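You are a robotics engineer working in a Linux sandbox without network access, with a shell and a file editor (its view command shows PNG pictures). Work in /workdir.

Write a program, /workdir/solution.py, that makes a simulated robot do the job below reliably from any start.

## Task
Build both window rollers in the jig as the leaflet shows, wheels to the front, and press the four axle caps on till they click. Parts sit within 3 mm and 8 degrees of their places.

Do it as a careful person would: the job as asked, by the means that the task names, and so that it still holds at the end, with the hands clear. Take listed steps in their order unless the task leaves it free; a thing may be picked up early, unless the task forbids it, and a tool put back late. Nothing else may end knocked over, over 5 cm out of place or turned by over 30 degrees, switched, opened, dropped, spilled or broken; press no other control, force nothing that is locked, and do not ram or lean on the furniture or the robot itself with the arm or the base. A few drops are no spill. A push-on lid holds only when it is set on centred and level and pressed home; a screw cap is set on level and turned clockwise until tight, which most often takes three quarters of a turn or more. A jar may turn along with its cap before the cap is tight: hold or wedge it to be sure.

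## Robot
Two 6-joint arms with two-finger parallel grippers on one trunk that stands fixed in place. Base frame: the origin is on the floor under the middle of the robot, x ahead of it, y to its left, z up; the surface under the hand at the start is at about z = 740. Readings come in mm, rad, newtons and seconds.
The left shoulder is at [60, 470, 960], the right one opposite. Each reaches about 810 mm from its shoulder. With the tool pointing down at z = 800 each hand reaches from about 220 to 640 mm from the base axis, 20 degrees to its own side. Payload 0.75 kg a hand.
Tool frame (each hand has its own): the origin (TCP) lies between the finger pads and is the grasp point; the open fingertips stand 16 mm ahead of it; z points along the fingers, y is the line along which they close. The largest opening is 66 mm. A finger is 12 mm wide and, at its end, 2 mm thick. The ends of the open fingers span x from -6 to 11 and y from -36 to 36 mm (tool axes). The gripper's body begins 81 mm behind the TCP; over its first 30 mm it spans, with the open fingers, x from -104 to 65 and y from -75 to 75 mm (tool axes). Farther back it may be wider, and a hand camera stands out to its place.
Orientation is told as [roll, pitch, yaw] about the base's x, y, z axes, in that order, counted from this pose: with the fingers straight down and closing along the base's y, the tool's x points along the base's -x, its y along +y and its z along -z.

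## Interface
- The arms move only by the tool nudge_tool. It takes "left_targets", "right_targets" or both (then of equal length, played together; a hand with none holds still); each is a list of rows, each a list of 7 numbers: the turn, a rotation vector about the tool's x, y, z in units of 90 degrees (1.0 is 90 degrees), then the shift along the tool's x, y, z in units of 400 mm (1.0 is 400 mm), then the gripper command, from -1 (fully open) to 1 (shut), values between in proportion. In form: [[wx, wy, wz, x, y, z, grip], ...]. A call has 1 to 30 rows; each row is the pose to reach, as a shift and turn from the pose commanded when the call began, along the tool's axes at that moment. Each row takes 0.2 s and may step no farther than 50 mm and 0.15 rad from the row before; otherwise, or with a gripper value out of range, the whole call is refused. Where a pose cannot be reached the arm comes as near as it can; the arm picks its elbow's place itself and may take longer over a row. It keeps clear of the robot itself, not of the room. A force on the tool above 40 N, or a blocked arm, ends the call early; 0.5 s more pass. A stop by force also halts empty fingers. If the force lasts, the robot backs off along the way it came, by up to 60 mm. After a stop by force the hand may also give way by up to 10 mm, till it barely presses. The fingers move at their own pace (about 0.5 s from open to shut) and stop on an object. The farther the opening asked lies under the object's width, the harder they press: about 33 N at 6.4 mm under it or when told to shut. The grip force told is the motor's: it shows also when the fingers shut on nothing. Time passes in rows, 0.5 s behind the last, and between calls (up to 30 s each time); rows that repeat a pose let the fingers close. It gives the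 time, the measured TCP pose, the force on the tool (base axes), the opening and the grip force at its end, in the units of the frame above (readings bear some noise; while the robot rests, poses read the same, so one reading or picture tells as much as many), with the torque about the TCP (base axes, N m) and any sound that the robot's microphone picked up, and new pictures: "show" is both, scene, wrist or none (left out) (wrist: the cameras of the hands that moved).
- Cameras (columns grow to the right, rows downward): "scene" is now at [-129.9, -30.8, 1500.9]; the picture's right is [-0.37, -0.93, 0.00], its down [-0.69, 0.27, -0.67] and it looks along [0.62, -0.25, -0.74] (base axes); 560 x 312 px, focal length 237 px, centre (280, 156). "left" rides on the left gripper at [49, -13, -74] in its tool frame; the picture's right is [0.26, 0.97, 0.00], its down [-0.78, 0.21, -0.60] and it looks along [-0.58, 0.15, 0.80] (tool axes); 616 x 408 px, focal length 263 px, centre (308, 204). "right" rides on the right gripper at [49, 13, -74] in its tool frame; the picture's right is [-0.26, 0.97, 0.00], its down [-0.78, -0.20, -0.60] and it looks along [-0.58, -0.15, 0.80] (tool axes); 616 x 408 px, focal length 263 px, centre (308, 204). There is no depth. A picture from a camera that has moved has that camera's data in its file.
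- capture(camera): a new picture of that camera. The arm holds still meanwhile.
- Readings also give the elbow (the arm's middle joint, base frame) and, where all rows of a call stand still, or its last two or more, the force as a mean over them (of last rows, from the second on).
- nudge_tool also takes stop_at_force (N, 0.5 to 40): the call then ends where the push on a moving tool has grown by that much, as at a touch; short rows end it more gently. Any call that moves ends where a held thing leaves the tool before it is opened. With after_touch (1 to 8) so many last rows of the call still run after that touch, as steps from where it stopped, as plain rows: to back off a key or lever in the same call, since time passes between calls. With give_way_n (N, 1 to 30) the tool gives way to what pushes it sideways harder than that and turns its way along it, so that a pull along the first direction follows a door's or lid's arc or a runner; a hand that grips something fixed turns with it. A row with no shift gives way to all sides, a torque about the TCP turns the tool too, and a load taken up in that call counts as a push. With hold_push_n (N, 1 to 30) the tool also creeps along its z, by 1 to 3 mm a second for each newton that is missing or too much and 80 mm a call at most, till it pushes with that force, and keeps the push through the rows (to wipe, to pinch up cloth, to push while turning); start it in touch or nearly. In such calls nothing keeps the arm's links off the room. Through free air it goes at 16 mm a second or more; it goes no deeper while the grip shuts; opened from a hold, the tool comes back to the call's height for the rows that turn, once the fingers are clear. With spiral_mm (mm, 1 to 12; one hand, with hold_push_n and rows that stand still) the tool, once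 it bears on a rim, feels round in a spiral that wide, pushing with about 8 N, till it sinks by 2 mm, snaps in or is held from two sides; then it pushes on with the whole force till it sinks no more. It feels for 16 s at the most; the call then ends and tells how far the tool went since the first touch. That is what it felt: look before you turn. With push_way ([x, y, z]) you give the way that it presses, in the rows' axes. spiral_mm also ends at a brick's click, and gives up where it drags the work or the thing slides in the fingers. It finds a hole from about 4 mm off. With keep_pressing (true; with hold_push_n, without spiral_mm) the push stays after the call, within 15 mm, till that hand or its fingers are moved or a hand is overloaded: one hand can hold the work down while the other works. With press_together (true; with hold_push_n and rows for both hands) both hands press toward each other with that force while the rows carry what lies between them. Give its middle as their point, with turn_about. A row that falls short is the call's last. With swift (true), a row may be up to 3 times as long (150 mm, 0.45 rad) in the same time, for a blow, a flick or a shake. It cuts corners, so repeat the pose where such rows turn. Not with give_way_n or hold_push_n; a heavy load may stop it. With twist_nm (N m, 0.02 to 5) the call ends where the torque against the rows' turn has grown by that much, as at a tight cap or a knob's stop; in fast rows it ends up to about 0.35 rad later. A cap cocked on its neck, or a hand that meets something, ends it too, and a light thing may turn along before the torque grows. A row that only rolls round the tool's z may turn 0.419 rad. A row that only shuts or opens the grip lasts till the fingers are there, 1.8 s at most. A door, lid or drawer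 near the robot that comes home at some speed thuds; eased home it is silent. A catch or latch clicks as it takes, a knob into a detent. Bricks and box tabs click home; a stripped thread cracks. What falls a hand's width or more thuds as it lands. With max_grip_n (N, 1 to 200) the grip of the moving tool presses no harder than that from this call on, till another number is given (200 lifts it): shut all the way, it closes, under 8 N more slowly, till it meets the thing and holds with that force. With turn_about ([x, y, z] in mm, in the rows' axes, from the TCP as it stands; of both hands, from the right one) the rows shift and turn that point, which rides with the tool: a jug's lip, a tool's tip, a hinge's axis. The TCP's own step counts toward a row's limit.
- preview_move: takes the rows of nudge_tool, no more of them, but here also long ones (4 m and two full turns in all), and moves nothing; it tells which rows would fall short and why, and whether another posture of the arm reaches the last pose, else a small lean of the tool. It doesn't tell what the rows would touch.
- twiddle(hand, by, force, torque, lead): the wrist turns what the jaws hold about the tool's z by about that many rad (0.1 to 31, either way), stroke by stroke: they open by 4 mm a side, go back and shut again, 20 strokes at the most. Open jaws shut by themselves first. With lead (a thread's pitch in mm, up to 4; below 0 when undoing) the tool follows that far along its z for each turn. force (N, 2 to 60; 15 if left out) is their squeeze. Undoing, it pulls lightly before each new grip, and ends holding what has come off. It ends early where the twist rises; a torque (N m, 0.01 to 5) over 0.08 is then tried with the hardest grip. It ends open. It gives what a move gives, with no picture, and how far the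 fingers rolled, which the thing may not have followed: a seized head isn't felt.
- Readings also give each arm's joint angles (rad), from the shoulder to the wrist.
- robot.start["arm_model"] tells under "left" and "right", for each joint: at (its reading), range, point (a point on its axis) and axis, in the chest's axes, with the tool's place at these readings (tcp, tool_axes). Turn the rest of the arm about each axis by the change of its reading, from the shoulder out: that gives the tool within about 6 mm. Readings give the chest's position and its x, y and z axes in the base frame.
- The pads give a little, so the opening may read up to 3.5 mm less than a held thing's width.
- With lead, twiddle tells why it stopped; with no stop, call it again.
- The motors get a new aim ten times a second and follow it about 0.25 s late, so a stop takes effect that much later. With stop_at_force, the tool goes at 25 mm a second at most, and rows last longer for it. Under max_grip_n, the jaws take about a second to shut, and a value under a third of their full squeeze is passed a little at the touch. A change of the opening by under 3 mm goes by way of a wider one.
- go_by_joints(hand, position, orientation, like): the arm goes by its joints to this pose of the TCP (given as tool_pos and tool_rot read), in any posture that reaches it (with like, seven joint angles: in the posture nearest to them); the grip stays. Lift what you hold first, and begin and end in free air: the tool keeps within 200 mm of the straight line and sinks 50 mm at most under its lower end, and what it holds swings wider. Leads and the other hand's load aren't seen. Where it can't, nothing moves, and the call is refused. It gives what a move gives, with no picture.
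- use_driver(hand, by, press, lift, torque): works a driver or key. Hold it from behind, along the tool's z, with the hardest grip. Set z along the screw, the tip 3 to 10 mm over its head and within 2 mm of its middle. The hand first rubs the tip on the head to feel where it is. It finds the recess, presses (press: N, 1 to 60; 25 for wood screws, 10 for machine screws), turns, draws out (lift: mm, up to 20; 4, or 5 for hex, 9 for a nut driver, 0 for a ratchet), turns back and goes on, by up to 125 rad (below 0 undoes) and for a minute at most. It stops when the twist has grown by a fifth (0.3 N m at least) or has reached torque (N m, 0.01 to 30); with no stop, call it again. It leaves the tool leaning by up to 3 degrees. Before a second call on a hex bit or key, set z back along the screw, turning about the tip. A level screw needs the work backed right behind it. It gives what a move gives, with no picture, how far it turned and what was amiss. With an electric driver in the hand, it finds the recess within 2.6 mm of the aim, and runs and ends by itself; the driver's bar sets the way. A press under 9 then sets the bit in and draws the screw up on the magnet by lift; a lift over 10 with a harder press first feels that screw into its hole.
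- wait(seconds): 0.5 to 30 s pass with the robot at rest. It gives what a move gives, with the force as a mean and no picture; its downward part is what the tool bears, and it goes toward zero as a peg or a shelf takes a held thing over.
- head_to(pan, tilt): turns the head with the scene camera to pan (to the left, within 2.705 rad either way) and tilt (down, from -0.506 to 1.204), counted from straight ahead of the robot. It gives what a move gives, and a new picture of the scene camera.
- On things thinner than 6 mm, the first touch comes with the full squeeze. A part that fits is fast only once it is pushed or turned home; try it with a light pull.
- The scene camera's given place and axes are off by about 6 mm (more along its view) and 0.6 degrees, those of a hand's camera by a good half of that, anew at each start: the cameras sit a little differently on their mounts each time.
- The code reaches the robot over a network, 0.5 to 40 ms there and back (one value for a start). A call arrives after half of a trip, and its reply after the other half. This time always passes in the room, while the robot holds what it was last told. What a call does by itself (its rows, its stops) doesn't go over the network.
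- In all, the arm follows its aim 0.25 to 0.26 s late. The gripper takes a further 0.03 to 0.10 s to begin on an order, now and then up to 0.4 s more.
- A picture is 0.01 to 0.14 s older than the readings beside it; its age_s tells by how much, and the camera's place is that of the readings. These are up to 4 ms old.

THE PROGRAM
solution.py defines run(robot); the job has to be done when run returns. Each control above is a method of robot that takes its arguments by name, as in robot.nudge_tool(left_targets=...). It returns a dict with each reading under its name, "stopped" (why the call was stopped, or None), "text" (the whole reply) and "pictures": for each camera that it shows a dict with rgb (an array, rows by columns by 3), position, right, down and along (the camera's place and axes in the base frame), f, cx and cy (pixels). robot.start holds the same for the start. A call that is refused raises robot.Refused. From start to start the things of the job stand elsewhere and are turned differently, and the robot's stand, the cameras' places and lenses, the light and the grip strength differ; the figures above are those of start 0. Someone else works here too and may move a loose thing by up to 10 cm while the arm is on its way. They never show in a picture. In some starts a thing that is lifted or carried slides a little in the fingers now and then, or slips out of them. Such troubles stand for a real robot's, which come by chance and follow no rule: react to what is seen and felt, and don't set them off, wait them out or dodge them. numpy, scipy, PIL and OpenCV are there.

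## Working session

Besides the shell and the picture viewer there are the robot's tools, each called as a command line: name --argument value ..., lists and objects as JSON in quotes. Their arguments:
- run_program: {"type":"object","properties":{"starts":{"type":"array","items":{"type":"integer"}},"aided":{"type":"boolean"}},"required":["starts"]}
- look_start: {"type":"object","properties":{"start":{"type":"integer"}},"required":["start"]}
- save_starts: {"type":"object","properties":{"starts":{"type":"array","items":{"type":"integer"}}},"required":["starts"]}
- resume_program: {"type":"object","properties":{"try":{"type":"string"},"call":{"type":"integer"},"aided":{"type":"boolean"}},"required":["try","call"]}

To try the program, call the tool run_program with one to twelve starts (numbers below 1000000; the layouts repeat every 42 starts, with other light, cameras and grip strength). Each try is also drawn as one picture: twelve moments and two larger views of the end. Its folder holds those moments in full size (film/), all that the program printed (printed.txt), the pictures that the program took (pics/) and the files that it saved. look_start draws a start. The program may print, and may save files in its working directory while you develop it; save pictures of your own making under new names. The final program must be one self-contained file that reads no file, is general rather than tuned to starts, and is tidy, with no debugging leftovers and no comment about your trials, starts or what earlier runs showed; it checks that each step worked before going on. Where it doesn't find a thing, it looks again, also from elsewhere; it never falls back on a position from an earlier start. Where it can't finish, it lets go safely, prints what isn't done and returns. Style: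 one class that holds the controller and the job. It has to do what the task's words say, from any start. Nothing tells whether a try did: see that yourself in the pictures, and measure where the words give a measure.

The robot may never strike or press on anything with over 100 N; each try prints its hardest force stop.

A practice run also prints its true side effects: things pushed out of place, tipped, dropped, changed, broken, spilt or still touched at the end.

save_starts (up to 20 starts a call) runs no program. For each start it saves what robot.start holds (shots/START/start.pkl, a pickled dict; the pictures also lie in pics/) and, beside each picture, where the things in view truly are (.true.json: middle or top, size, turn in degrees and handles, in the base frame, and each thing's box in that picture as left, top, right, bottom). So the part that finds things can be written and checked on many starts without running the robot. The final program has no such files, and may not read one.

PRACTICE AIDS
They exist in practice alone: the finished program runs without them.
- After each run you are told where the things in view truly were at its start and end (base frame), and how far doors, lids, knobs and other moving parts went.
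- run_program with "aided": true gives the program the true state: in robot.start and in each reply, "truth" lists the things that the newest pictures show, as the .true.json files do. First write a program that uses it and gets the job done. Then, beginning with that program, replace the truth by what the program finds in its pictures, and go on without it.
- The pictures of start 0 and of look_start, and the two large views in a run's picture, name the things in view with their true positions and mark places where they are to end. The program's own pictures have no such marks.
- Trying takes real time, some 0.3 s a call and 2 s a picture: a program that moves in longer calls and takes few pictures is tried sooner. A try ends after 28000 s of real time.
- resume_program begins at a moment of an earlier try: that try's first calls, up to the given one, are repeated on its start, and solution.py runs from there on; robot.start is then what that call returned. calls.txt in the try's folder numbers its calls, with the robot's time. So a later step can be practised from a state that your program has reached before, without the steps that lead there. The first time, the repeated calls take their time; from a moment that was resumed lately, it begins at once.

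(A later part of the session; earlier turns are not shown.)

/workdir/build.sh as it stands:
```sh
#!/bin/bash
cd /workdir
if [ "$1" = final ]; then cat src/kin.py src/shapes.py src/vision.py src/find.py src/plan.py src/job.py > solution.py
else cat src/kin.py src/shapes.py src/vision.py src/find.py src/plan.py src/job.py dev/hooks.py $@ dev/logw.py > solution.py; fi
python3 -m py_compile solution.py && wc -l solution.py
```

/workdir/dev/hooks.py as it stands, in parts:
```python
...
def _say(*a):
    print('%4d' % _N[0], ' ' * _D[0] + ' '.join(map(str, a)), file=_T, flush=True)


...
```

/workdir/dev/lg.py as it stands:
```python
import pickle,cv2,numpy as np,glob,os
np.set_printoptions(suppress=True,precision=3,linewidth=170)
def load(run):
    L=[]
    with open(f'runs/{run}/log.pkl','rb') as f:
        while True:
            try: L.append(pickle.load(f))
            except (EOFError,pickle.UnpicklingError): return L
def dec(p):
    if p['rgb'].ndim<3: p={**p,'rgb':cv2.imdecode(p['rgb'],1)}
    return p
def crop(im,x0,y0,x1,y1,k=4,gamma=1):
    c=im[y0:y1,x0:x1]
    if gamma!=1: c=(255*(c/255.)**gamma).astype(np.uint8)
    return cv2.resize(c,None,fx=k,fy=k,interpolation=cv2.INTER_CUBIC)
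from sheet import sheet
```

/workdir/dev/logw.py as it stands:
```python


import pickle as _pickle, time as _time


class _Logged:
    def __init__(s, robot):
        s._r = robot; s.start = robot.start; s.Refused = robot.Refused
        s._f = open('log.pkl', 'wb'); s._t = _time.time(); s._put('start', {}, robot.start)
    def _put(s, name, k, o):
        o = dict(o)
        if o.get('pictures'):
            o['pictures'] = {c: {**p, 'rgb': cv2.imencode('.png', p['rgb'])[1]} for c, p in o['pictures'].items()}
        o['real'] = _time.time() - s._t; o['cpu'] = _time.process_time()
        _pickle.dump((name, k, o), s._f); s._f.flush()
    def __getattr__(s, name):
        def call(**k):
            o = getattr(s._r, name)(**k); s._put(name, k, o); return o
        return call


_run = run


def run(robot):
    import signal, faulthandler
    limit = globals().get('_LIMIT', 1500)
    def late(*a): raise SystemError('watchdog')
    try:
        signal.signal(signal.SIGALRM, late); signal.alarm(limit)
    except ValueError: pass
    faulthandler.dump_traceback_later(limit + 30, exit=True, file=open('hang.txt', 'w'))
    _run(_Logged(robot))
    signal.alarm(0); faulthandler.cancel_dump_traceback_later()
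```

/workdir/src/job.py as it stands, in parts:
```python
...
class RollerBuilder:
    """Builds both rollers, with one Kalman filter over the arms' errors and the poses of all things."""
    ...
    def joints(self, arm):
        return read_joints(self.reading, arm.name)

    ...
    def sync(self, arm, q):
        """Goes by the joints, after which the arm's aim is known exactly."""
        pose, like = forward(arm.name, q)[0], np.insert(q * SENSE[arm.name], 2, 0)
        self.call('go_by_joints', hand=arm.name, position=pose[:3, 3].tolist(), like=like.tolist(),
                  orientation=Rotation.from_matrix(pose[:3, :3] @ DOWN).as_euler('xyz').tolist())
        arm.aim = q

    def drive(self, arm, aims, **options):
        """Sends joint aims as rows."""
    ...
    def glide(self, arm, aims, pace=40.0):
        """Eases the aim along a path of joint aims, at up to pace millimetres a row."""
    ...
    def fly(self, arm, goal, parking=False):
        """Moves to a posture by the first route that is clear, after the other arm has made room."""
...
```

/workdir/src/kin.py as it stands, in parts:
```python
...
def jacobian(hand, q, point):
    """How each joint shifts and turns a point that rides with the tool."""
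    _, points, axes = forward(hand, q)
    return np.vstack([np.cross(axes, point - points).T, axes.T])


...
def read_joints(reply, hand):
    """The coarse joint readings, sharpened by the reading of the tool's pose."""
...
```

run_program --starts '[11]'

```text
start 11: the program ran to its end; ended at 215 s after 110 calls; force stops 0; side effects: none; picture: runs/012_start11/film.png
truly, at the start (base frame, mm): roller housing middle [426.0, 167.0, 753.0], turned -88.0 degrees; red spacer middle [342.0, -118.0, 745.0], turned 134.0 degrees; gold cover plate middle [513.0, -198.0, 749.0], turned -91.0 degrees; nylon wheel middle [480.0, 222.0, 745.0], turned 66.0 degrees; nylon wheel middle [366.0, 185.0, 745.0], turned 90.0 degrees; roller housing middle [360.0, 72.0, 753.0], turned 102.0 degrees; red spacer middle [300.0, -254.0, 745.0], turned -125.0 degrees; gold cover plate middle [436.0, -205.0, 749.0], turned 95.0 degrees; nylon wheel middle [377.0, 304.0, 745.0], turned 109.0 degrees; nylon wheel middle [286.0, 64.0, 745.0], turned 97.0 degrees; black axle cap middle [285.0, -50.0, 746.0], turned 85.0 degrees; black axle cap middle [281.0, -154.0, 746.0], turned 96.0 degrees; black axle cap middle [347.0, -191.0, 746.0], turned 91.0 degrees; black axle cap middle [290.0, -116.0, 746.0], turned 57.0 degrees; clear filter housing middle [440.0, 354.0, 802.0], turned 90.0 degrees; clear filter housing middle [388.0, 439.0, 802.0], turned 90.0 degrees
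truly, at the end (base frame, mm): roller housing middle [519.0, -5.0, 769.0], turned -90.0 degrees; red spacer middle [342.0, -118.0, 745.0], turned 134.0 degrees; gold cover plate middle [513.0, -198.0, 749.0], turned -91.0 degrees; nylon wheel middle [480.0, 222.0, 745.0], turned 66.0 degrees; nylon wheel middle [366.0, 185.0, 745.0], turned 90.0 degrees; roller housing middle [451.0, -4.0, 769.0], turned -90.0 degrees; red spacer middle [300.0, -254.0, 745.0], turned -125.0 degrees; gold cover plate middle [436.0, -205.0, 749.0], turned 95.0 degrees; nylon wheel middle [377.0, 304.0, 745.0], turned 109.0 degrees; nylon wheel middle [286.0, 64.0, 745.0], turned 97.0 degrees; black axle cap middle [347.0, -191.0, 746.0], turned 91.0 degrees; roller leaflet middle [646.0, 17.0, 883.0], turned -88.0 degrees; clear filter housing middle [440.0, 354.0, 802.0], turned 90.0 degrees; clear filter housing middle [388.0, 439.0, 802.0], turned 90.0 degrees; swan neck spout middle [300.0, 427.0, 810.0], turned -90.0 degrees
Trying again: a housing is not where it was seen
```

```bash
cd /workdir; cat $(ls -d runs/* | tail -1)/trace.txt | cut -c1-220
```

```text
   3   fly right [ 0.   -0.29  1.97  0.    1.45  0.92] err [ 0  1 -6  2  2 -3]
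   4  fly left [-0.53  0.63  0.87 -0.28  1.36 -2.35] err [ 0 -1  3  0 -4  5]
   6  fly left [-0.75  0.71  0.85 -0.08  1.4  -2.54] err [ 1 -9 10  3 -4 -3]
   7  look l fi*=0.92/1.0/0 ji=0.57/0.6/1 ho=0.56/1.0/1 ho=0.61/1.0/1 n 8
   8  fly left [-0.97  0.35  1.43 -0.03  1.26 -2.49] err [ 0 -4  3  0 -6 -6]
   9  look l fi*=0.93/1.0/1 ho=0.67/0.3/1 ho=0.67/1.0/2 n 9
  10  fly left [-0.65 -0.12  2.06 -0.04  1.11 -2.42] err [-1  0  2  0 -4  8]
  11  look l fi*=0.96/1.0/1 n 9
  12  fly left [-0.53  0.13  1.77 -0.09  1.06 -2.54] err [-3  7 -8 -3  3  2]
  13  look l fi*=0.93/1.0/1 ho=0.75/0.8/1 ho=0.66/0.6/3 n 9
  14  fly left [-0.27  0.42  1.34 -0.09  1.2  -2.56] err [ 2 -1  2  0  2 -5]
  15  look l fi*=0.96/1.0/0 ho=0.61/1.0/1 ho=0.70/0.9/4 n 9
  16   fly left [ 0.   -0.29  1.97  0.    1.45 -2.  ] err [ 1  4 -4  1  1 -3]
  17  fly right [0.65 0.7  0.91 0.24 1.36 2.19] err [-4 -3  8  1  3 -2]
  18  look r fi*=0.87/1.0/1 ji=0.60/0.7/3 ho=0.48/0.4/1 wh!0.20/0.9/2 ca!-0.11/1.0/2 ca!0.35/0.6/2 pl!0.64/1.0/6 n 11
  19  fly right [0.95 0.49 1.18 0.1  1.4  2.03] err [ 4  0 -1 -2 -1  2]
  20  look r fi*=0.87/1.0/1 ji!0.48/0.7/6 ho=0.68/0.3/4 ca!0.63/1.0/7 ca!0.14/1.0/1 n 15
  21  fly right [0.71 0.04 1.84 0.1  1.18 2.04] err [ -2   3   0  -1   2 -11]
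  22  look r fi*=0.92/1.0/1 n 15
  23  fly right [0.52 0.42 1.31 0.09 1.34 2.11] err [ 2  3 -4  3  1  5]
  24  look r fi*=0.92/1.0/1 n 15
  24 thing jig [485.2  -1.1 740.2   0.6]
  24 thing housing [424.5 169.4 739.8 -87.2]
  24 thing housing [359.   73.7 739.9 101.9]
  24 thing wheel [364.6 187.4 740.   -0. ]
  24 thing wheel [478.1 225.  740.    0. ]
  24 thing wheel [374.2 306.4 740.1   0. ]
  24 thing cap [ 291.1 -113.6  740.1    0. ]
  24 thing wheel [285.3  66.  740.   -0. ]
  24 thing plate [ 437.1 -200.8  740.    95.1]
  24 thing plate [ 512.1 -192.1  740.   -89.9]
  24 thing cap [287.9 -51.1 740.   -0. ]
  24 thing spacer [ 302.2 -250.   740.    56.4]
  24 thing spacer [ 343.3 -114.3  739.9  135. ]
  24 thing cap [ 348.7 -187.   740.    -0. ]
  24 thing cap [ 283.2 -150.2  740.    -0. ]
  24 left [ 0.84  0.01  0.08 -1.14  0.29 -1.58] [-2.29 -0.67  0.43] [-1.63 -0.72 -0.22]
  24 right [ 0.95  1.12 -1.38 -0.38  1.61 -1.87] [ 4.25  3.5  -2.41] [-0.64  1.13 -1.9 ]
  24 search
  24 PLAN housing left grip 0.1 cost 0.8 [359.   73.7 739.9 101.9] -> [451.2  -1.5 756.7 -89.4] seat clock 63.4 cpu 23
  24 pick
  25   fly right [ 0.   -0.29  1.97  0.    1.45  2.  ] err [-2 -3  3  1 -2 -4]
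  27  fly left [-1.    0.83  1.06  0.11  1.49  0.39] err [  1   5 -10   3   5   1]
  27  confirm
  28   look l ji=0.70/0.4/3 ho=0.77/0.6/5 ho!0.69/1.0/8 pl!0.81/0.3/7 n 15
  28   MISHAP confirm a housing is not where it was seen
  28 free_hand
  29  open 72.0 66.0
  30  open 66.0 66.0
  31 search
  31 PLAN housing left grip 0.1 cost 0.5 [360.   72.9 739.9 102.1] -> [450.9  -1.6 756.6 -89.6] seat clock 80.8 cpu 26
  31 pick
  32  fly left [-1.    0.84  1.05  0.11  1.49  0.38] err [-1 -3  2  1 -1  0]
  32  confirm
  33   look l ji=0.67/0.4/2 ho=0.74/0.6/2 ho=0.67/0.6/1 ho=0.54/0.9/1 n 15
  34  slide err [-0.1  -0.26  2.  ] z 40.8 dq [  1  44  30  -2 -79 -11] da [  1  81  22   0 -77  -7] lag [-3 -1 13  1 -7 -1]
  34  confirm
  35   look l ji=0.69/0.3/2 ho=0.72/0.6/1 ho=0.63/1.0/2 n 15
  36  open 13 13.3
  37  slide err [-0.16 -0.41 -0.15] z 23.7 dq [ -3  28   7   4 -42  -5] da [ -7  23  21   6 -56  -5] lag [ 2  7  3 -2  6  2]
  38  slide err [ 0.73  0.02 -2.11] z 21.7 dq [ 1  7  0  4 -8 -2] da [ 6  6 -9  0  0  0] lag [-3  8 12  1 -2  0]
  39  slide err [-0.22 -0.32  0.06] z 21.7 dq [-1 -5  2 -2  3 -2] da [ -7 -36  13   0   0   0] lag [ 2 39  1  0  1 -2]
  40  slide err [ 0.66 -0.27 -0.45] z 8.7 dq [  1  36 -21   1  -4   4] da [  6  67 -32   0   0   0] lag [-2  8 12  0 -3  2]
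  41  open 0 3.6
  42  slide err [-0.34  0.53 -2.59] z 40.0 dq [  0 -47 -10   0  64   7] da [  1 -86  -6  -3  60  12] lag [-3 47  8  2  0 -2]
  43  look l ho=0.75/0.5/1 ca!0.03/1.0/4 ca!-0.02/0.4/0 ca!-0.13/0.8/1 ho*=0.76/0.4/2 n 15
  43   held [ 2.16 12.75 24.05] tilt [-1.95  0.06] w 3.6
  43 place
  44  slide err [-0.39  0.86 -2.87] z 66.0 dq [  0 -44  -6   0  48   5] da [  0 -36 -23   0  64   7] lag [ -3  38  23   2 -14  -3]
  46  fly left [-0.81  0.99  0.77 -0.17  1.2  -2.29] err [ 0  5 -7  3  3  5]
  47  look l ji=0.60/0.4/2 ca!0.19/1.0/5 ho*=0.67/0.4/2 n 15
  47   held [ 1.88 12.77 24.42] tilt [ 1.06 -0.4 ] w 3.6
  47  align
  48   slide err [-0.32  0.85  0.16] z 34.9 dq [  5  20  66 -26 -95  29] da [  10   19   78  -28 -103   37] lag [-2 14 -4  5 11 -2]
  49   look l ji=0.61/0.4/2 ho*=0.71/0.4/2 n 15
  49    held [ 1.8  12.66 24.09] tilt [-0.51 -0.43] w 3.6
  50   slide err [-0.13 -0.44  0.7 ] z 29.9 dq [ 0 11 -5 -5 -7  2] da [ -6  15 -25   0   0   0] lag [ 3 10 17  0  3  0]
  51   look l ji=0.61/0.4/4 ho*=0.74/0.4/1 n 15
  51    held [ 1.73 12.59 24.06] tilt [-0.93 -0.64] w 3.6
  52   slide err [0.17 0.2  1.07] z 26.4 dq [ 1  7 -2  0 -2  0] da [ 6 10 -5  0  0  0] lag [-2  6 19  0  1  1]
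  53   slide err [ 1.69 -0.46  3.29] z 17.9 dq [  1  27 -34   2  15  -1] da [ -6  23 -15   0   0   0] lag [ 4 10  0  3 15  0]
  53  lower to 1.4 got 4.7 [-3.8, 5.7, 5.1]
  54   slide err [ 2.82 -1.47  6.35] z 15.0 dq [ 0  1 -1 -1 -6 -4] da [  0  15 -21   0   0   0] lag [ 5 -4 21  2  9 -4]
  54  lower to -1.5 got 4.9 [-11.8, 14.1, 10.0]
  54  align
  55   slide err [-2.    0.72 -3.1 ] z 34.9 dq [ -3 -32  27   2  14  -6] da [ -1 -76  36   7  35 -13] lag [  3  41  11  -3 -11   3]
  56   look l ji=0.62/0.4/2 ho*=0.70/0.4/2 n 15
  56    held [ 1.82 12.66 23.92] tilt [-1.23  0.24] w 3.6
  57   slide err [0.3  0.26 0.1 ] z 34.9 dq [ -2  14 -40  18  31 -11] da [ -5  44 -42  20  20 -10] lag [ 5  9 14 -4 -1  2]
  58   look l ji=0.61/0.4/2 ho*=0.72/0.4/1 n 15
  58    held [ 1.82 12.71 23.83] tilt [-0.28 -0.06] w 3.6
  59   slide err [-0.08  0.37 -0.87] z 29.9 dq [ 0 14 -9  0  0  1] da [  0  13 -10   0   0   0] lag [ 5 10 16 -4 -1  3]
  60   look l ji=0.63/0.4/2 ho*=0.76/0.4/1 n 15
  60    held [ 1.83 12.7  23.92] tilt [-0.15 -0.1 ] w 3.6
  61   slide err [ 0.81 -0.18 -0.59] z 26.4 dq [-2  9 -8  7 -1 -4] da [ 0  7 -5  0  0  0] lag [ 3 12 12  3 -3 -2]
  62   slide err [-1.23  0.54 -1.95] z 26.4 dq [-2  0  3  1  4  0] da [ -1 -32  14   0   0   0] lag [ 2 45  2  4  1 -2]
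  63   slide err [-1.07 -0.28  0.02] z 26.4 dq [ 0 -3  0 -3  0  4] da [  5  -1 -14   0   0   0] lag [-3 43 16  1  1  2]
  64   slide err [ 1.02 -0.53  1.01] z 26.4 dq [ 2  0 -3  0 -3 -1] da [ 1 33 -2  0  0  0] lag [-2 11 14  1 -2  2]
  65   slide err [-0.48  1.22 -0.55] z 26.4 dq [ 0 -1  7  2  3 -1] da [ -5 -33  16   0   0   0] lag [ 3 42  5  2  1  1]
  66   slide err [ 0.22 -0.78  1.02] z 26.4 dq [ 0  1 -7 -3 -1 -1] da [ -1  34 -15   0   0   0] lag [ 3 10 14 -1  0  0]
  67   slide err [-0.51  0.35  0.14] z 17.9 dq [  1  21 -10  -1   1   3] da [  6  22 -13   0   0   0] lag [-2  9 16 -2  1  2]
  67  lower to 1.4 got 1.5 [-8.0, 5.9, 0.6]
  68   slide err [-0.28  0.26  1.26] z 15.0 dq [ 0  5 -4  1  0  0] da [ 0  8 -6  0  0  0] lag [-2  6 18 -1  1  2]
  68  lower to -1.5 got -0.2 [-6.9, 6.4, 2.3]
  68  release
  69   open 9.5 9.2
  70   slide err [ 0.24 -0.41 -0.97] z 66.0 dq [ -1 -47 -47   9  96 -24] da [ -5 -89 -34   7  91 -17] lag [ 2 52 -2  1  6 -4]
  71   open 66.0 66.0
  72   look l ji=0.65/0.7/2 ho=0.66/1.0/3 ho=0.74/1.0/1 n 15
  72  SEAT housing [ 0.38  0.07 -1.05 -0.51  0.07  0.13] 0.74
  72 search
  72 PLAN housing left grip 4.1 cost 2.2 [425.  169.  740.1 -87.2] -> [518.8  -1.  756.4 -89.7] seat clock 149.6 cpu 29
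  72 pick
  75  fly left [-0.7   0.38  1.89  0.29  0.69  2.24] err [-3  2 -6  3  4 -6]
  75  confirm
  76   look l ji=0.70/0.2/3 ho=0.73/0.9/5 ho=0.72/0.3/2 n 15
  77  slide err [ 1.22 -0.09  1.77] z 42.1 dq [   6   68   30   35 -100  -38] da [  5  95  27  36 -94 -45] lag [-5  3  1  3  2 -1]
  77  confirm
  78   look l ho=0.73/0.8/2 n 15
  79  open 14 13.9
  80  slide err [ 0.45 -0.71  0.72] z 25.1 dq [ -5  36  18  39 -66 -49] da [ -8  38  22  39 -74 -48] lag [ 1  4 -1  4  6 -4]
  81  slide err [-0.04 -0.14 -0.44] z 23.1 dq [ 1  8  0  0 -3  0] da [  6   7 -11   0   0   0] lag [-5  5  9  4  3 -4]
  82  slide err [-0.7   0.67  0.11] z 10.1 dq [  2  36 -14  -4  -2   3] da [  0  38 -17   0   0   0] lag [-3  2 12  0  1 -1]
  83  open 0 7.0
  84  slide err [-1.14  2.58 -1.39] z 40.0 dq [  2 -72  -2 -38  80  46] da [  2 -99  -7 -48  82  60] lag [-3 33 12  3  2 -4]
  85  look l ca!0.20/1.0/7 ho*=0.67/0.8/1 n 15
  85   held [ 0.48 52.39 26.16] tilt [-0.16  1.25] w 7.0
  85 place
  86  slide err [-0.24  1.95 -1.86] z 66.0 dq [  2 -58 -11 -25  73  36] da [  2 -60 -11 -28  76  35] lag [-3 34 12  6 -2 -3]
  87  fly left [-0.82  1.    0.73  0.21  1.23  2.31] err [ 2  6 -7 -1 12  3]
  88  look l ji=0.70/0.4/2 pl!0.85/0.2/7 sp!0.00/0.4/0 wh!0.28/0.9/1 ho*=0.61/0.8/3 n 15
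  88   held [ 0.62 52.27 26.58] tilt [-0.13  3.19] w 7.0
  88  align
  89   slide err [-0.19  0.44  0.2 ] z 34.8 dq [ -14   -5  110   55 -140  -49] da [ -15  -37  124   61 -144  -57] lag [ 4 45 -6 -5 12  7]
  90   look l ji=0.57/0.3/2 ho*=0.68/0.8/3 n 15
  90    held [ 0.5  52.15 27.12] tilt [0.21 0.39] w 7.0
  91   slide err [-1.81  1.19 -3.04] z 34.8 dq [ -1 -11  33   2 -28 -12] da [ -1 -13  29   4 -25 -11] lag [ 4 47 -2 -6 10  6]
  92   look l ji=0.65/0.3/4 ho*=0.77/0.8/5 n 15
  92    held [ 0.25 51.95 27.85] tilt [0.97 0.55] w 7.0
  93   slide err [ 0.09  1.18 -1.97] z 34.8 dq [  2 -18  35   4 -41 -12] da [ 11 -20  35  -3 -38  -8] lag [-4 48 -1  1  7  3]
  94   look l ji=0.67/0.3/3 ca!-0.04/0.3/0 ho*=0.75/0.8/2 n 15
  94    held [ 0.18 51.76 27.9 ] tilt [-0.03  0.05] w 7.0
  95   slide err [-1.15 -0.86 -1.08] z 29.7 dq [-3  8 -3  1 -7 -4] da [-10  46 -20   0   0   0] lag [ 2 11 16  2  0 -1]
  96   slide err [-1.8   1.61 -1.24] z 29.7 dq [ 3 -6 11 -4  0  1] da [  9 -39  18   0   0   0] lag [-4 44  9 -1  0  1]
  97   slide err [0.74 0.85 0.08] z 29.7 dq [  1   6 -15   2   6   1] da [  0  37 -16   0   0   0] lag [-3 13 10  0  5  2]
  98   slide err [ 0.69 -0.93  0.41] z 29.7 dq [-2  4 -8  0  3  1] da [-7  1 -2  0  0  0] lag [ 2 16  3  0  8  2]
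  99   slide err [ 0.59 -1.4   1.22] z 29.7 dq [ 1 -4  6 -3 -7  2] da [  6 -31   3   0   0   0] lag [-3 43  6 -2  1  4]
 100   slide err [ 0.47  1.41 -0.12] z 29.7 dq [ 3 -4 11 -1 -3 -2] da [ 1 -2  6  0  0  0] lag [-1 41 12 -3 -2  2]
 101   look l ji=0.73/0.3/4 ho*=0.73/0.8/1 n 15
 101    held [ 0.28 51.62 27.62] tilt [-0.16  0.26] w 7.0
 102   slide err [-0.56  2.95 -0.28] z 26.2 dq [-2  4  3  7  1 -4] da [-5 35 -1  0  0  0] lag [ 3  9 16  4 -1 -1]
 103   slide err [-1.49  1.07 -1.9 ] z 26.2 dq [-3  5 -3  0 -2 -1] da [-2  5 -7  0  0  0] lag [ 2  8 19  4 -3 -3]
 104   slide err [ 0.16 -0.25  0.13] z 26.2 dq [  0   6 -18   0  10   3] da [ 4  0 -4  0  0  0] lag [-1 13  6  3  7  0]
 105   slide err [ 0.2  -0.74  1.26] z 17.7 dq [ 0 16 -7  0 -6  0] da [  0  21 -17   0   0   0] lag [-2  9 15  4  1  0]
 105  lower to 1.4 got 2.7 [-4.0, 4.3, 0.4]
 106   slide err [-0.32 -0.82  2.13] z 14.8 dq [ 2  1  6 -7 -9  5] da [0 4 1 0 0 0] lag [ 0  5 19 -3 -8  5]
 106  lower to -1.5 got 0.6 [-2.2, 2.9, 0.4]
 106  release
 107   open 12.7 13.0
 108   slide err [-0.33 -0.17 -1.12] z 66.0 dq [  0 -53 -25 -12  78  29] da [  1 -92 -14 -10  70  22] lag [-2 45  7  0  1  4]
 109   open 66.0 66.0
 110   look l ji=0.71/0.8/3 ho=0.80/0.8/1 ho=0.56/0.7/2 n 15
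 110  SEAT housing [-0.11 -0.65 -0.6   0.77  0.38 -0.43] 0.80
```

```bash
cd /workdir; cat > dev/t17.py <<'E'
from ana import *
L=[l for l in load('012_start11') if l[0]!='look']
K=np.array([43.0, 265.0, 227.0, 10.0, 37.0, 10.4]); prev=None; np.set_printoptions(precision=1)
T=[]
for i,(n,k,o) in enumerate(L):
    q=read_joints(o,'left'); J=jacobian('left',q,np.array(o['left_tool_pos']))*np.r_[[.001]*3,[1]*3][:,None]; tau=J.T@np.r_[o['left_contact_force'],o['left_torque']]
    rows=k.get('left_targets',k.get('right_targets',[]))
    if prev: T.append((o['real']-prev[1]['real'],o['cpu']-prev[1]['cpu'],o['clock']-prev[1]['clock'],'show' in k,len(rows)))
    if 46<i<70 or 92<i<106: print(i,len(rows),k.get('show',' ')[0],'dt %.1f real %.1f'%(T[-1][2],T[-1][0]),'dq',1000*(q-prev[0]),'tau/k',1000*tau/K,'dp',np.array(o['left_tool_pos'])-prev[1]['left_tool_pos'])
    prev=q,o
T=np.array(T,float); print(T.sum(0)); np.set_printoptions(precision=2)
print(np.linalg.lstsq(np.c_[np.ones(len(T)),T[:,1:4]],T[:,0],rcond=None)[0])
E
timeout 100 python3 dev/t17.py
```

```text
47 1 w dt 0.8 real 1.6 dq [-0.1  0.1  0.2 -0.  -0.1 -0. ] tau/k [-13.7   1.2   1.5 -17.9   7.2   1. ] dp [-0.1  0.  -0.1]
48 7   dt 2.8 real 4.9 dq [  5.4  20.1  66.2 -26.3 -95.2  28.5] tau/k [ -8.3  -4.   -4.3  -8.9 -10.4   2.4] dp [ -0.8   0.9 -30. ]
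49 1 w dt 0.7 real 1.6 dq [ 0.1  0.   0.8 -0.  -1.   0.1] tau/k [-3.5 -1.3 -1.9 -0.5 -5.6  3.5] dp [ 0.   0.1 -0.2]
50 5   dt 1.8 real 2.5 dq [ 0.1 10.7 -5.2 -5.1 -7.   1.5] tau/k [-14.6   3.5   8.6   6.9  43.6   5.6] dp [ 0.1 -1.2 -4.4]
51 1 w dt 0.7 real 1.6 dq [-0.2  0.1 -0.3  0.5 -0.3  1. ] tau/k [ 2.1  2.2  7.6 20.3 41.5  3.7] dp [ 0.1 -0.1  0. ]
52 5   dt 1.7 real 2.2 dq [ 0.8  6.6 -1.9  0.3 -2.1  0.4] tau/k [-12.8   4.1   9.2  -4.5  45.8  -1.2] dp [ 0.3  0.5 -3.4]
53 8   dt 2.2 real 3.0 dq [  0.7  27.3 -34.1   2.4  14.5  -1. ] tau/k [12.6 -6.8  1.4 -1.8 34.4 -5.9] dp [ 1.8 -1.  -6.3]
54 8   dt 2.2 real 2.2 dq [ 0.3  0.6 -0.9 -0.9 -5.9 -3.9] tau/k [  5.4 -11.    7.7  -3.1  87.1  -5.1] dp [ 0.9 -0.7  0.2]
55 7   dt 2.0 real 1.8 dq [ -3.3 -32.1  26.7   2.4  14.3  -6. ] tau/k [ 25.3   0.4  -9.1  15.3 -61.2  -2.7] dp [-4.6  2.1 10.4]
56 1 w dt 0.8 real 1.1 dq [-0.1 -0.7  1.2 -0.  -0.5 -0. ] tau/k [ 10.8  -0.2  -9.8   0.5 -62.4   0.6] dp [-0.1  0.   0.1]
57 6   dt 2.0 real 2.2 dq [ -2.4  13.5 -40.   18.3  30.6 -11. ] tau/k [-7.9  4.4 11.2  2.9 54.3 -0.5] dp [ 2.4 -0.7  3.1]
58 1 w dt 0.7 real 1.1 dq [ 0.  -0.2 -0.   0.   0.1 -0. ] tau/k [-3.   6.2 11.3 11.9 48.3 -2.1] dp [0.  0.  0.1]
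59 5   dt 1.7 real 2.4 dq [-0.1 14.2 -8.7  0.2 -0.3  0.6] tau/k [-0.3  5.3 10.5  8.9 49.2 -1.6] dp [ 0.1 -0.1 -5.9]
60 1 w dt 0.8 real 1.6 dq [ 0.  -0.  -0.3 -0.  -0.  -0. ] tau/k [-17.6   4.7  10.   -9.1  48.6  -0.2] dp [ 0.1 -0.1  0.1]
61 5   dt 1.7 real 1.4 dq [-1.8  9.  -8.3  7.5 -1.4 -4.4] tau/k [-15.2   8.1  13.5  -2.7  56.3  -0.4] dp [ 0.7 -0.4 -3. ]
62 6   dt 1.7 real 1.3 dq [-1.8  0.3  3.2  1.   3.9  0.3] tau/k [  3.8  -0.6  -9.6  -4.7 -58.8   2. ] dp [-1.9  0.6 -1.4]
63 5   dt 1.6 real 1.2 dq [ 0.3 -2.9 -0.2 -3.4 -0.3  4. ] tau/k [  4.3   7.9   1.8  13.4 -16.   -0.4] dp [ 0.1 -0.7  1.9]
64 6   dt 1.7 real 1.5 dq [ 2.2  0.4 -3.5 -0.3 -2.7 -0.8] tau/k [-16.4   4.    7.1  -9.3  31.7   0.7] dp [ 2.1 -0.2  1. ]
65 6   dt 1.8 real 1.6 dq [-0.3 -1.3  6.8  1.8  2.5 -0.7] tau/k [ 12.7  -0.6  -9.9   3.4 -60.3  -1.5] dp [-1.4  1.6 -1.5]
66 6   dt 1.7 real 1.4 dq [-0.4  1.3 -6.7 -3.3 -0.9 -1.4] tau/k [ 7.3  6.  11.2 28.  49.5  0.5] dp [ 0.5 -1.8  1.5]
67 8   dt 2.2 real 1.7 dq [ 0.7 20.5 -9.9 -0.8  0.7  2.5] tau/k [-31.    5.   10.4 -26.   50.3  -1. ] dp [-0.5  1.  -9.4]
68 5   dt 1.5 real 2.1 dq [-0.   5.2 -4.5  0.5  0.1 -0.1] tau/k [-14.4   1.4   8.2  -8.7  50.4  -2.9] dp [ 0.4 -0.3 -1.8]
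69 3   dt 1.3 real 1.3 dq [ 0.2  3.8 -6.4 -0.4  0.6  1.3] tau/k [-9.3  4.4 10.8 -0.7 54.7 -3.1] dp [ 0.7 -0.6 -0.3]
93 5   dt 1.7 real 2.7 dq [  2.2 -17.7  35.4   4.1 -40.5 -11.9] tau/k [-31.9   2.2  -8.2 -21.6 -52.9   1.3] dp [ 1.3 -0.1  0.9]
94 1 w dt 0.7 real 1.8 dq [ 0.1 -0.2 -0.2  0.   0.2  0.1] tau/k [-11.1   2.   -7.9   0.9 -50.1   2.7] dp [0.1 0.  0.2]
95 6   dt 2.0 real 2.1 dq [-3.4  8.1 -2.7  1.2 -7.4 -3.7] tau/k [24.1  4.6 10.8  8.1 47.7 -0.3] dp [-0.8 -2.1 -3.7]
96 6   dt 1.8 real 2.3 dq [ 2.9 -6.1 11.  -3.6 -0.4  1.4] tau/k [ -7.7   3.1  -6.5   4.4 -45.9   3.4] dp [-0.7  2.5 -0.1]
97 6   dt 1.7 real 2.8 dq [  1.2   5.9 -15.1   1.9   5.6   0.9] tau/k [ 8.9  5.4 10.7 -5.3 45.6  3.2] dp [ 2.4 -0.9  1.3]
98 5   dt 1.6 real 3.0 dq [-2.   3.9 -8.4 -0.1  2.7  0.8] tau/k [ 3.3  3.   5.9 -6.1 25.   4. ] dp [ 0.  -1.7  0.3]
99 6   dt 1.7 real 3.9 dq [ 0.7 -3.9  6.2 -2.8 -7.1  2. ] tau/k [ -7.2   1.4  -7.5   3.1 -47.7  -0.6] dp [-0.1 -0.3  0.5]
100 5   dt 1.6 real 2.0 dq [ 3.  -4.  11.3 -0.7 -2.7 -1.8] tau/k [-22.3   1.6  -8.7 -10.6 -52.7   2.7] dp [-0.2  2.8 -1.2]
101 1 w dt 0.7 real 2.0 dq [ 0.1 -0.6  0.3 -0.  -0.   0.1] tau/k [-19.1   0.7  -8.4  -8.  -48.8  -1.2] dp [0.1 0.  0.2]
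102 6   dt 2.0 real 3.8 dq [-2.1  4.2  3.   7.2  1.1 -4.1] tau/k [11.4  2.1  4.6  5.5 21.1  3.4] dp [-1.1  1.  -3.3]
103 5   dt 1.5 real 2.9 dq [-2.9  4.7 -3.3 -0.3 -2.5 -1.3] tau/k [  1.2   5.1  10.8 -17.6  43.9   4.5] dp [-0.8 -1.8 -1.7]
104 5   dt 1.6 real 2.4 dq [  0.1   5.5 -17.6  -0.5  10.3   3.2] tau/k [  3.8   5.8  10.9 -12.1  43.2   3.4] dp [ 1.6 -1.3  2. ]
105 7   dt 1.9 real 3.8 dq [-0.2 16.1 -7.2  0.3 -6.3 -0.4] tau/k [ 6.3  3.6  7.6 -1.4 35.5  3.2] dp [ 0.1 -0.5 -7.2]
[268.5  31.1 215.3  30.  607. ]
[0.9  0.97 0.65 0.03]
```

```bash
cd /workdir; cat > dev/exp1.py <<'E'


_LIMIT = 900
def _build(s):
    arm = s.arms[0]; mode = {159: 0}.get(int(s.robot.start['left_tool_pos'][1]), None)
    mode = _MODES[round(s.robot.start['left_tool_pos'][1], 1)]
    for a in s.arms: s.sync(a, s.joints(a))
    q = np.array([-0.95, 0.72, 0.8, 0.21, 1.23, 2.31]); s.fly(arm, q); s.sync(arm, q)
    steps = []
    for j, d, n in ((0, 2, 4), (0, -2, 5), (2, 3, 6), (2, -3, 10), (1, 3, 8), (4, 2, 7), (4, -2, 8), (3, 3, 5), (3, -3, 5)):
        steps += [np.eye(6)[j] * d] * n
    steps += [np.array([0, -35, 15, 0, 0, 0.]), np.array([0, 35, -15, 0, 0, 0.])] * 3 + [np.array([0, 15, -10, 0, 0, 0.])] * 3
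    for d in steps:
        q = q + d / 1000; q0 = s.joints(arm)
        if mode == 0: s.sync(arm, q)
        elif mode == 1: s.glide(arm, [q])
        else: s.drive(arm, [q])
        _say('STEP', d.astype(int), 'dq', (1000 * (s.joints(arm) - q0)).round(1), 'lag', (1000 * (s.joints(arm) - q)).round(1), s.reading['clock'])
RollerBuilder.build = _build
E
python3 - <<'E'
import pickle
m={round(pickle.load(open(f'/workdir/shots/{s}/start.pkl','rb'))['left_tool_pos'][1],1):i for i,s in enumerate((11,19,22))}
open('/workdir/dev/exp1.py','a').write(f'_MODES = {m}\n')
print(m)
E
sed -i 's/_MODES\[round(s.robot.start\[.left_tool_pos.\]\[1\], 1)\]/_MODES[min(_MODES, key=lambda y: abs(y - s.robot.start["left_tool_pos"][1]))]/' dev/exp1.py; ./build.sh dev/exp1.py
```

```text
{184.4: 0, 149.4: 1, 138.1: 2}
1323 solution.py
```

run_program --starts '[11,19,22]'

```text
start 11: the program ran to its end; ended at 64 s after 73 calls; force stops 0; side effects: none; picture: runs/013_start11/film.png
truly, at the start (base frame, mm): roller housing middle [426.0, 167.0, 753.0], turned -88.0 degrees; red spacer middle [342.0, -118.0, 745.0], turned 134.0 degrees; gold cover plate middle [513.0, -198.0, 749.0], turned -91.0 degrees; nylon wheel middle [480.0, 222.0, 745.0], turned 66.0 degrees; nylon wheel middle [366.0, 185.0, 745.0], turned 90.0 degrees; roller housing middle [360.0, 72.0, 753.0], turned 102.0 degrees; red spacer middle [300.0, -254.0, 745.0], turned -125.0 degrees; gold cover plate middle [436.0, -205.0, 749.0], turned 95.0 degrees; nylon wheel middle [377.0, 304.0, 745.0], turned 109.0 degrees; nylon wheel middle [286.0, 64.0, 745.0], turned 97.0 degrees; black axle cap middle [285.0, -50.0, 746.0], turned 85.0 degrees; black axle cap middle [281.0, -154.0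, 746.0], turned 96.0 degrees; black axle cap middle [347.0, -191.0, 746.0], turned 91.0 degrees; black axle cap middle [290.0, -116.0, 746.0], turned 57.0 degrees; clear filter housing middle [440.0, 354.0, 802.0], turned 90.0 degrees; clear filter housing middle [388.0, 439.0, 802.0], turned 90.0 degrees
truly, at the end (base frame, mm): roller housing middle [426.0, 167.0, 753.0], turned -88.0 degrees; red spacer middle [342.0, -118.0, 745.0], turned 134.0 degrees; gold cover plate middle [513.0, -198.0, 749.0], turned -91.0 degrees; nylon wheel middle [480.0, 222.0, 745.0], turned 66.0 degrees; nylon wheel middle [366.0, 185.0, 745.0], turned 90.0 degrees; roller housing middle [360.0, 72.0, 753.0], turned 102.0 degrees; red spacer middle [300.0, -254.0, 745.0], turned -125.0 degrees; gold cover plate middle [436.0, -205.0, 749.0], turned 95.0 degrees; nylon wheel middle [377.0, 304.0, 745.0], turned 109.0 degrees; nylon wheel middle [286.0, 64.0, 745.0], turned 97.0 degrees; roller leaflet middle [646.0, 17.0, 883.0], turned -88.0 degrees; clear filter housing middle [440.0, 354.0, 802.0], turned 90.0 degrees; light switch rocker middle [736.0, -200.0, 1193.0], turned to 7.0 degrees (shut -7.0, open 7.0)
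truly, parts that move: light switch rocker turns from -7 (shut) to 7 (open) degrees: 7 at the start, 7 to 7 on the way, 7 at the end

start 19: the program ran to its end; ended at 116 s after 73 calls; force stops 0; side effects: none; picture: runs/013_start19/film.png
truly, at the start (base frame, mm): roller housing middle [523.0, 212.0, 753.0], turned 85.0 degrees; red spacer middle [356.0, -68.0, 745.0], turned 44.0 degrees; gold cover plate middle [484.0, -234.0, 749.0], turned -34.0 degrees; nylon wheel middle [384.0, 250.0, 745.0], turned 93.0 degrees; nylon wheel middle [373.0, 44.0, 745.0], turned -150.0 degrees; roller housing middle [457.0, 233.0, 753.0], turned 95.0 degrees; red spacer middle [283.0, -108.0, 745.0], turned 7.0 degrees; gold cover plate middle [489.0, -155.0, 749.0], turned 176.0 degrees; nylon wheel middle [359.0, 188.0, 745.0], turned 81.0 degrees; nylon wheel middle [343.0, 102.0, 745.0], turned 65.0 degrees; black axle cap middle [391.0, -163.0, 746.0], turned 126.0 degrees; black axle cap middle [379.0, -216.0, 746.0], turned 86.0 degrees; black axle cap middle [286.0, -219.0, 746.0], turned 104.0 degrees; clear filter housing middle [440.0, 354.0, 802.0], turned 90.0 degrees; roller leaflet middle [654.0, 14.0, 883.0], turned -91.0 degrees; clear filter housing middle [388.0, 439.0, 802.0], turned 90.0 degrees
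truly, at the end (base frame, mm): roller housing middle [523.0, 212.0, 753.0], turned 85.0 degrees; red spacer middle [356.0, -68.0, 745.0], turned 44.0 degrees; gold cover plate middle [484.0, -234.0, 749.0], turned -34.0 degrees; nylon wheel middle [384.0, 250.0, 745.0], turned 93.0 degrees; nylon wheel middle [373.0, 44.0, 745.0], turned -150.0 degrees; roller housing middle [457.0, 233.0, 753.0], turned 95.0 degrees; red spacer middle [283.0, -108.0, 745.0], turned 7.0 degrees; gold cover plate middle [489.0, -155.0, 749.0], turned 176.0 degrees; nylon wheel middle [359.0, 188.0, 745.0], turned 81.0 degrees; nylon wheel middle [343.0, 102.0, 745.0], turned 65.0 degrees; black axle cap middle [391.0, -163.0, 746.0], turned 126.0 degrees; black axle cap middle [379.0, -216.0, 746.0], turned 86.0 degrees; roller leaflet middle [654.0, 14.0, 883.0], turned -91.0 degrees; clear filter housing middle [440.0, 354.0, 802.0], turned 90.0 degrees; light switch rocker middle [736.0, -200.0, 1193.0], turned to 7.0 degrees (shut -7.0, open 7.0)
truly, parts that move: light switch rocker turns from -7 (shut) to 7 (open) degrees: 7 at the start, 7 to 7 on the way, 7 at the end

start 22: the program ran to its end; ended at 63 s after 73 calls; force stops 0; side effects: none; picture: runs/013_start22/film.png
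truly, at the start (base frame, mm): roller housing middle [533.0, 142.0, 753.0], turned -100.0 degrees; red spacer middle [374.0, 52.0, 745.0], turned 91.0 degrees; gold cover plate middle [515.0, -210.0, 749.0], turned -94.0 degrees; nylon wheel middle [389.0, 111.0, 745.0], turned 109.0 degrees; nylon wheel middle [319.0, 79.0, 745.0], turned 116.0 degrees; roller housing middle [476.0, 251.0, 753.0], turned 8.0 degrees; red spacer middle [322.0, -83.0, 745.0], turned -6.0 degrees; gold cover plate middle [455.0, -185.0, 749.0], turned -99.0 degrees; nylon wheel middle [358.0, 214.0, 745.0], turned 78.0 degrees; nylon wheel middle [286.0, 161.0, 745.0], turned 75.0 degrees; black axle cap middle [378.0, -78.0, 746.0], turned 55.0 degrees; black axle cap middle [374.0, -170.0, 746.0], turned 164.0 degrees; black axle cap middle [359.0, -243.0, 746.0], turned -76.0 degrees; black axle cap middle [308.0, -197.0, 746.0], turned 118.0 degrees; clear filter housing middle [440.0, 354.0, 802.0], turned 90.0 degrees; roller leaflet middle [657.0, -4.0, 883.0], turned -90.0 degrees
truly, at the end (base frame, mm): roller housing middle [533.0, 142.0, 753.0], turned -100.0 degrees; red spacer middle [374.0, 52.0, 745.0], turned 91.0 degrees; gold cover plate middle [515.0, -210.0, 749.0], turned -94.0 degrees; nylon wheel middle [389.0, 111.0, 745.0], turned 109.0 degrees; nylon wheel middle [319.0, 79.0, 745.0], turned 116.0 degrees; roller housing middle [476.0, 251.0, 753.0], turned 8.0 degrees; red spacer middle [322.0, -83.0, 745.0], turned -6.0 degrees; gold cover plate middle [455.0, -185.0, 749.0], turned -99.0 degrees; nylon wheel middle [358.0, 214.0, 745.0], turned 78.0 degrees; nylon wheel middle [286.0, 161.0, 745.0], turned 75.0 degrees; black axle cap middle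 [378.0, -78.0, 746.0], turned 55.0 degrees; black axle cap middle [374.0, -170.0, 746.0], turned 164.0 degrees; roller leaflet middle [657.0, -4.0, 883.0], turned -90.0 degrees; clear filter housing middle [440.0, 354.0, 802.0], turned 90.0 degrees; light switch rocker middle [736.0, -200.0, 1193.0], turned to 7.0 degrees (shut -7.0, open 7.0)
truly, parts that move: light switch rocker turns from -7 (shut) to 7 (open) degrees: 7 at the start, 7 to 7 on the way, 7 at the end
```

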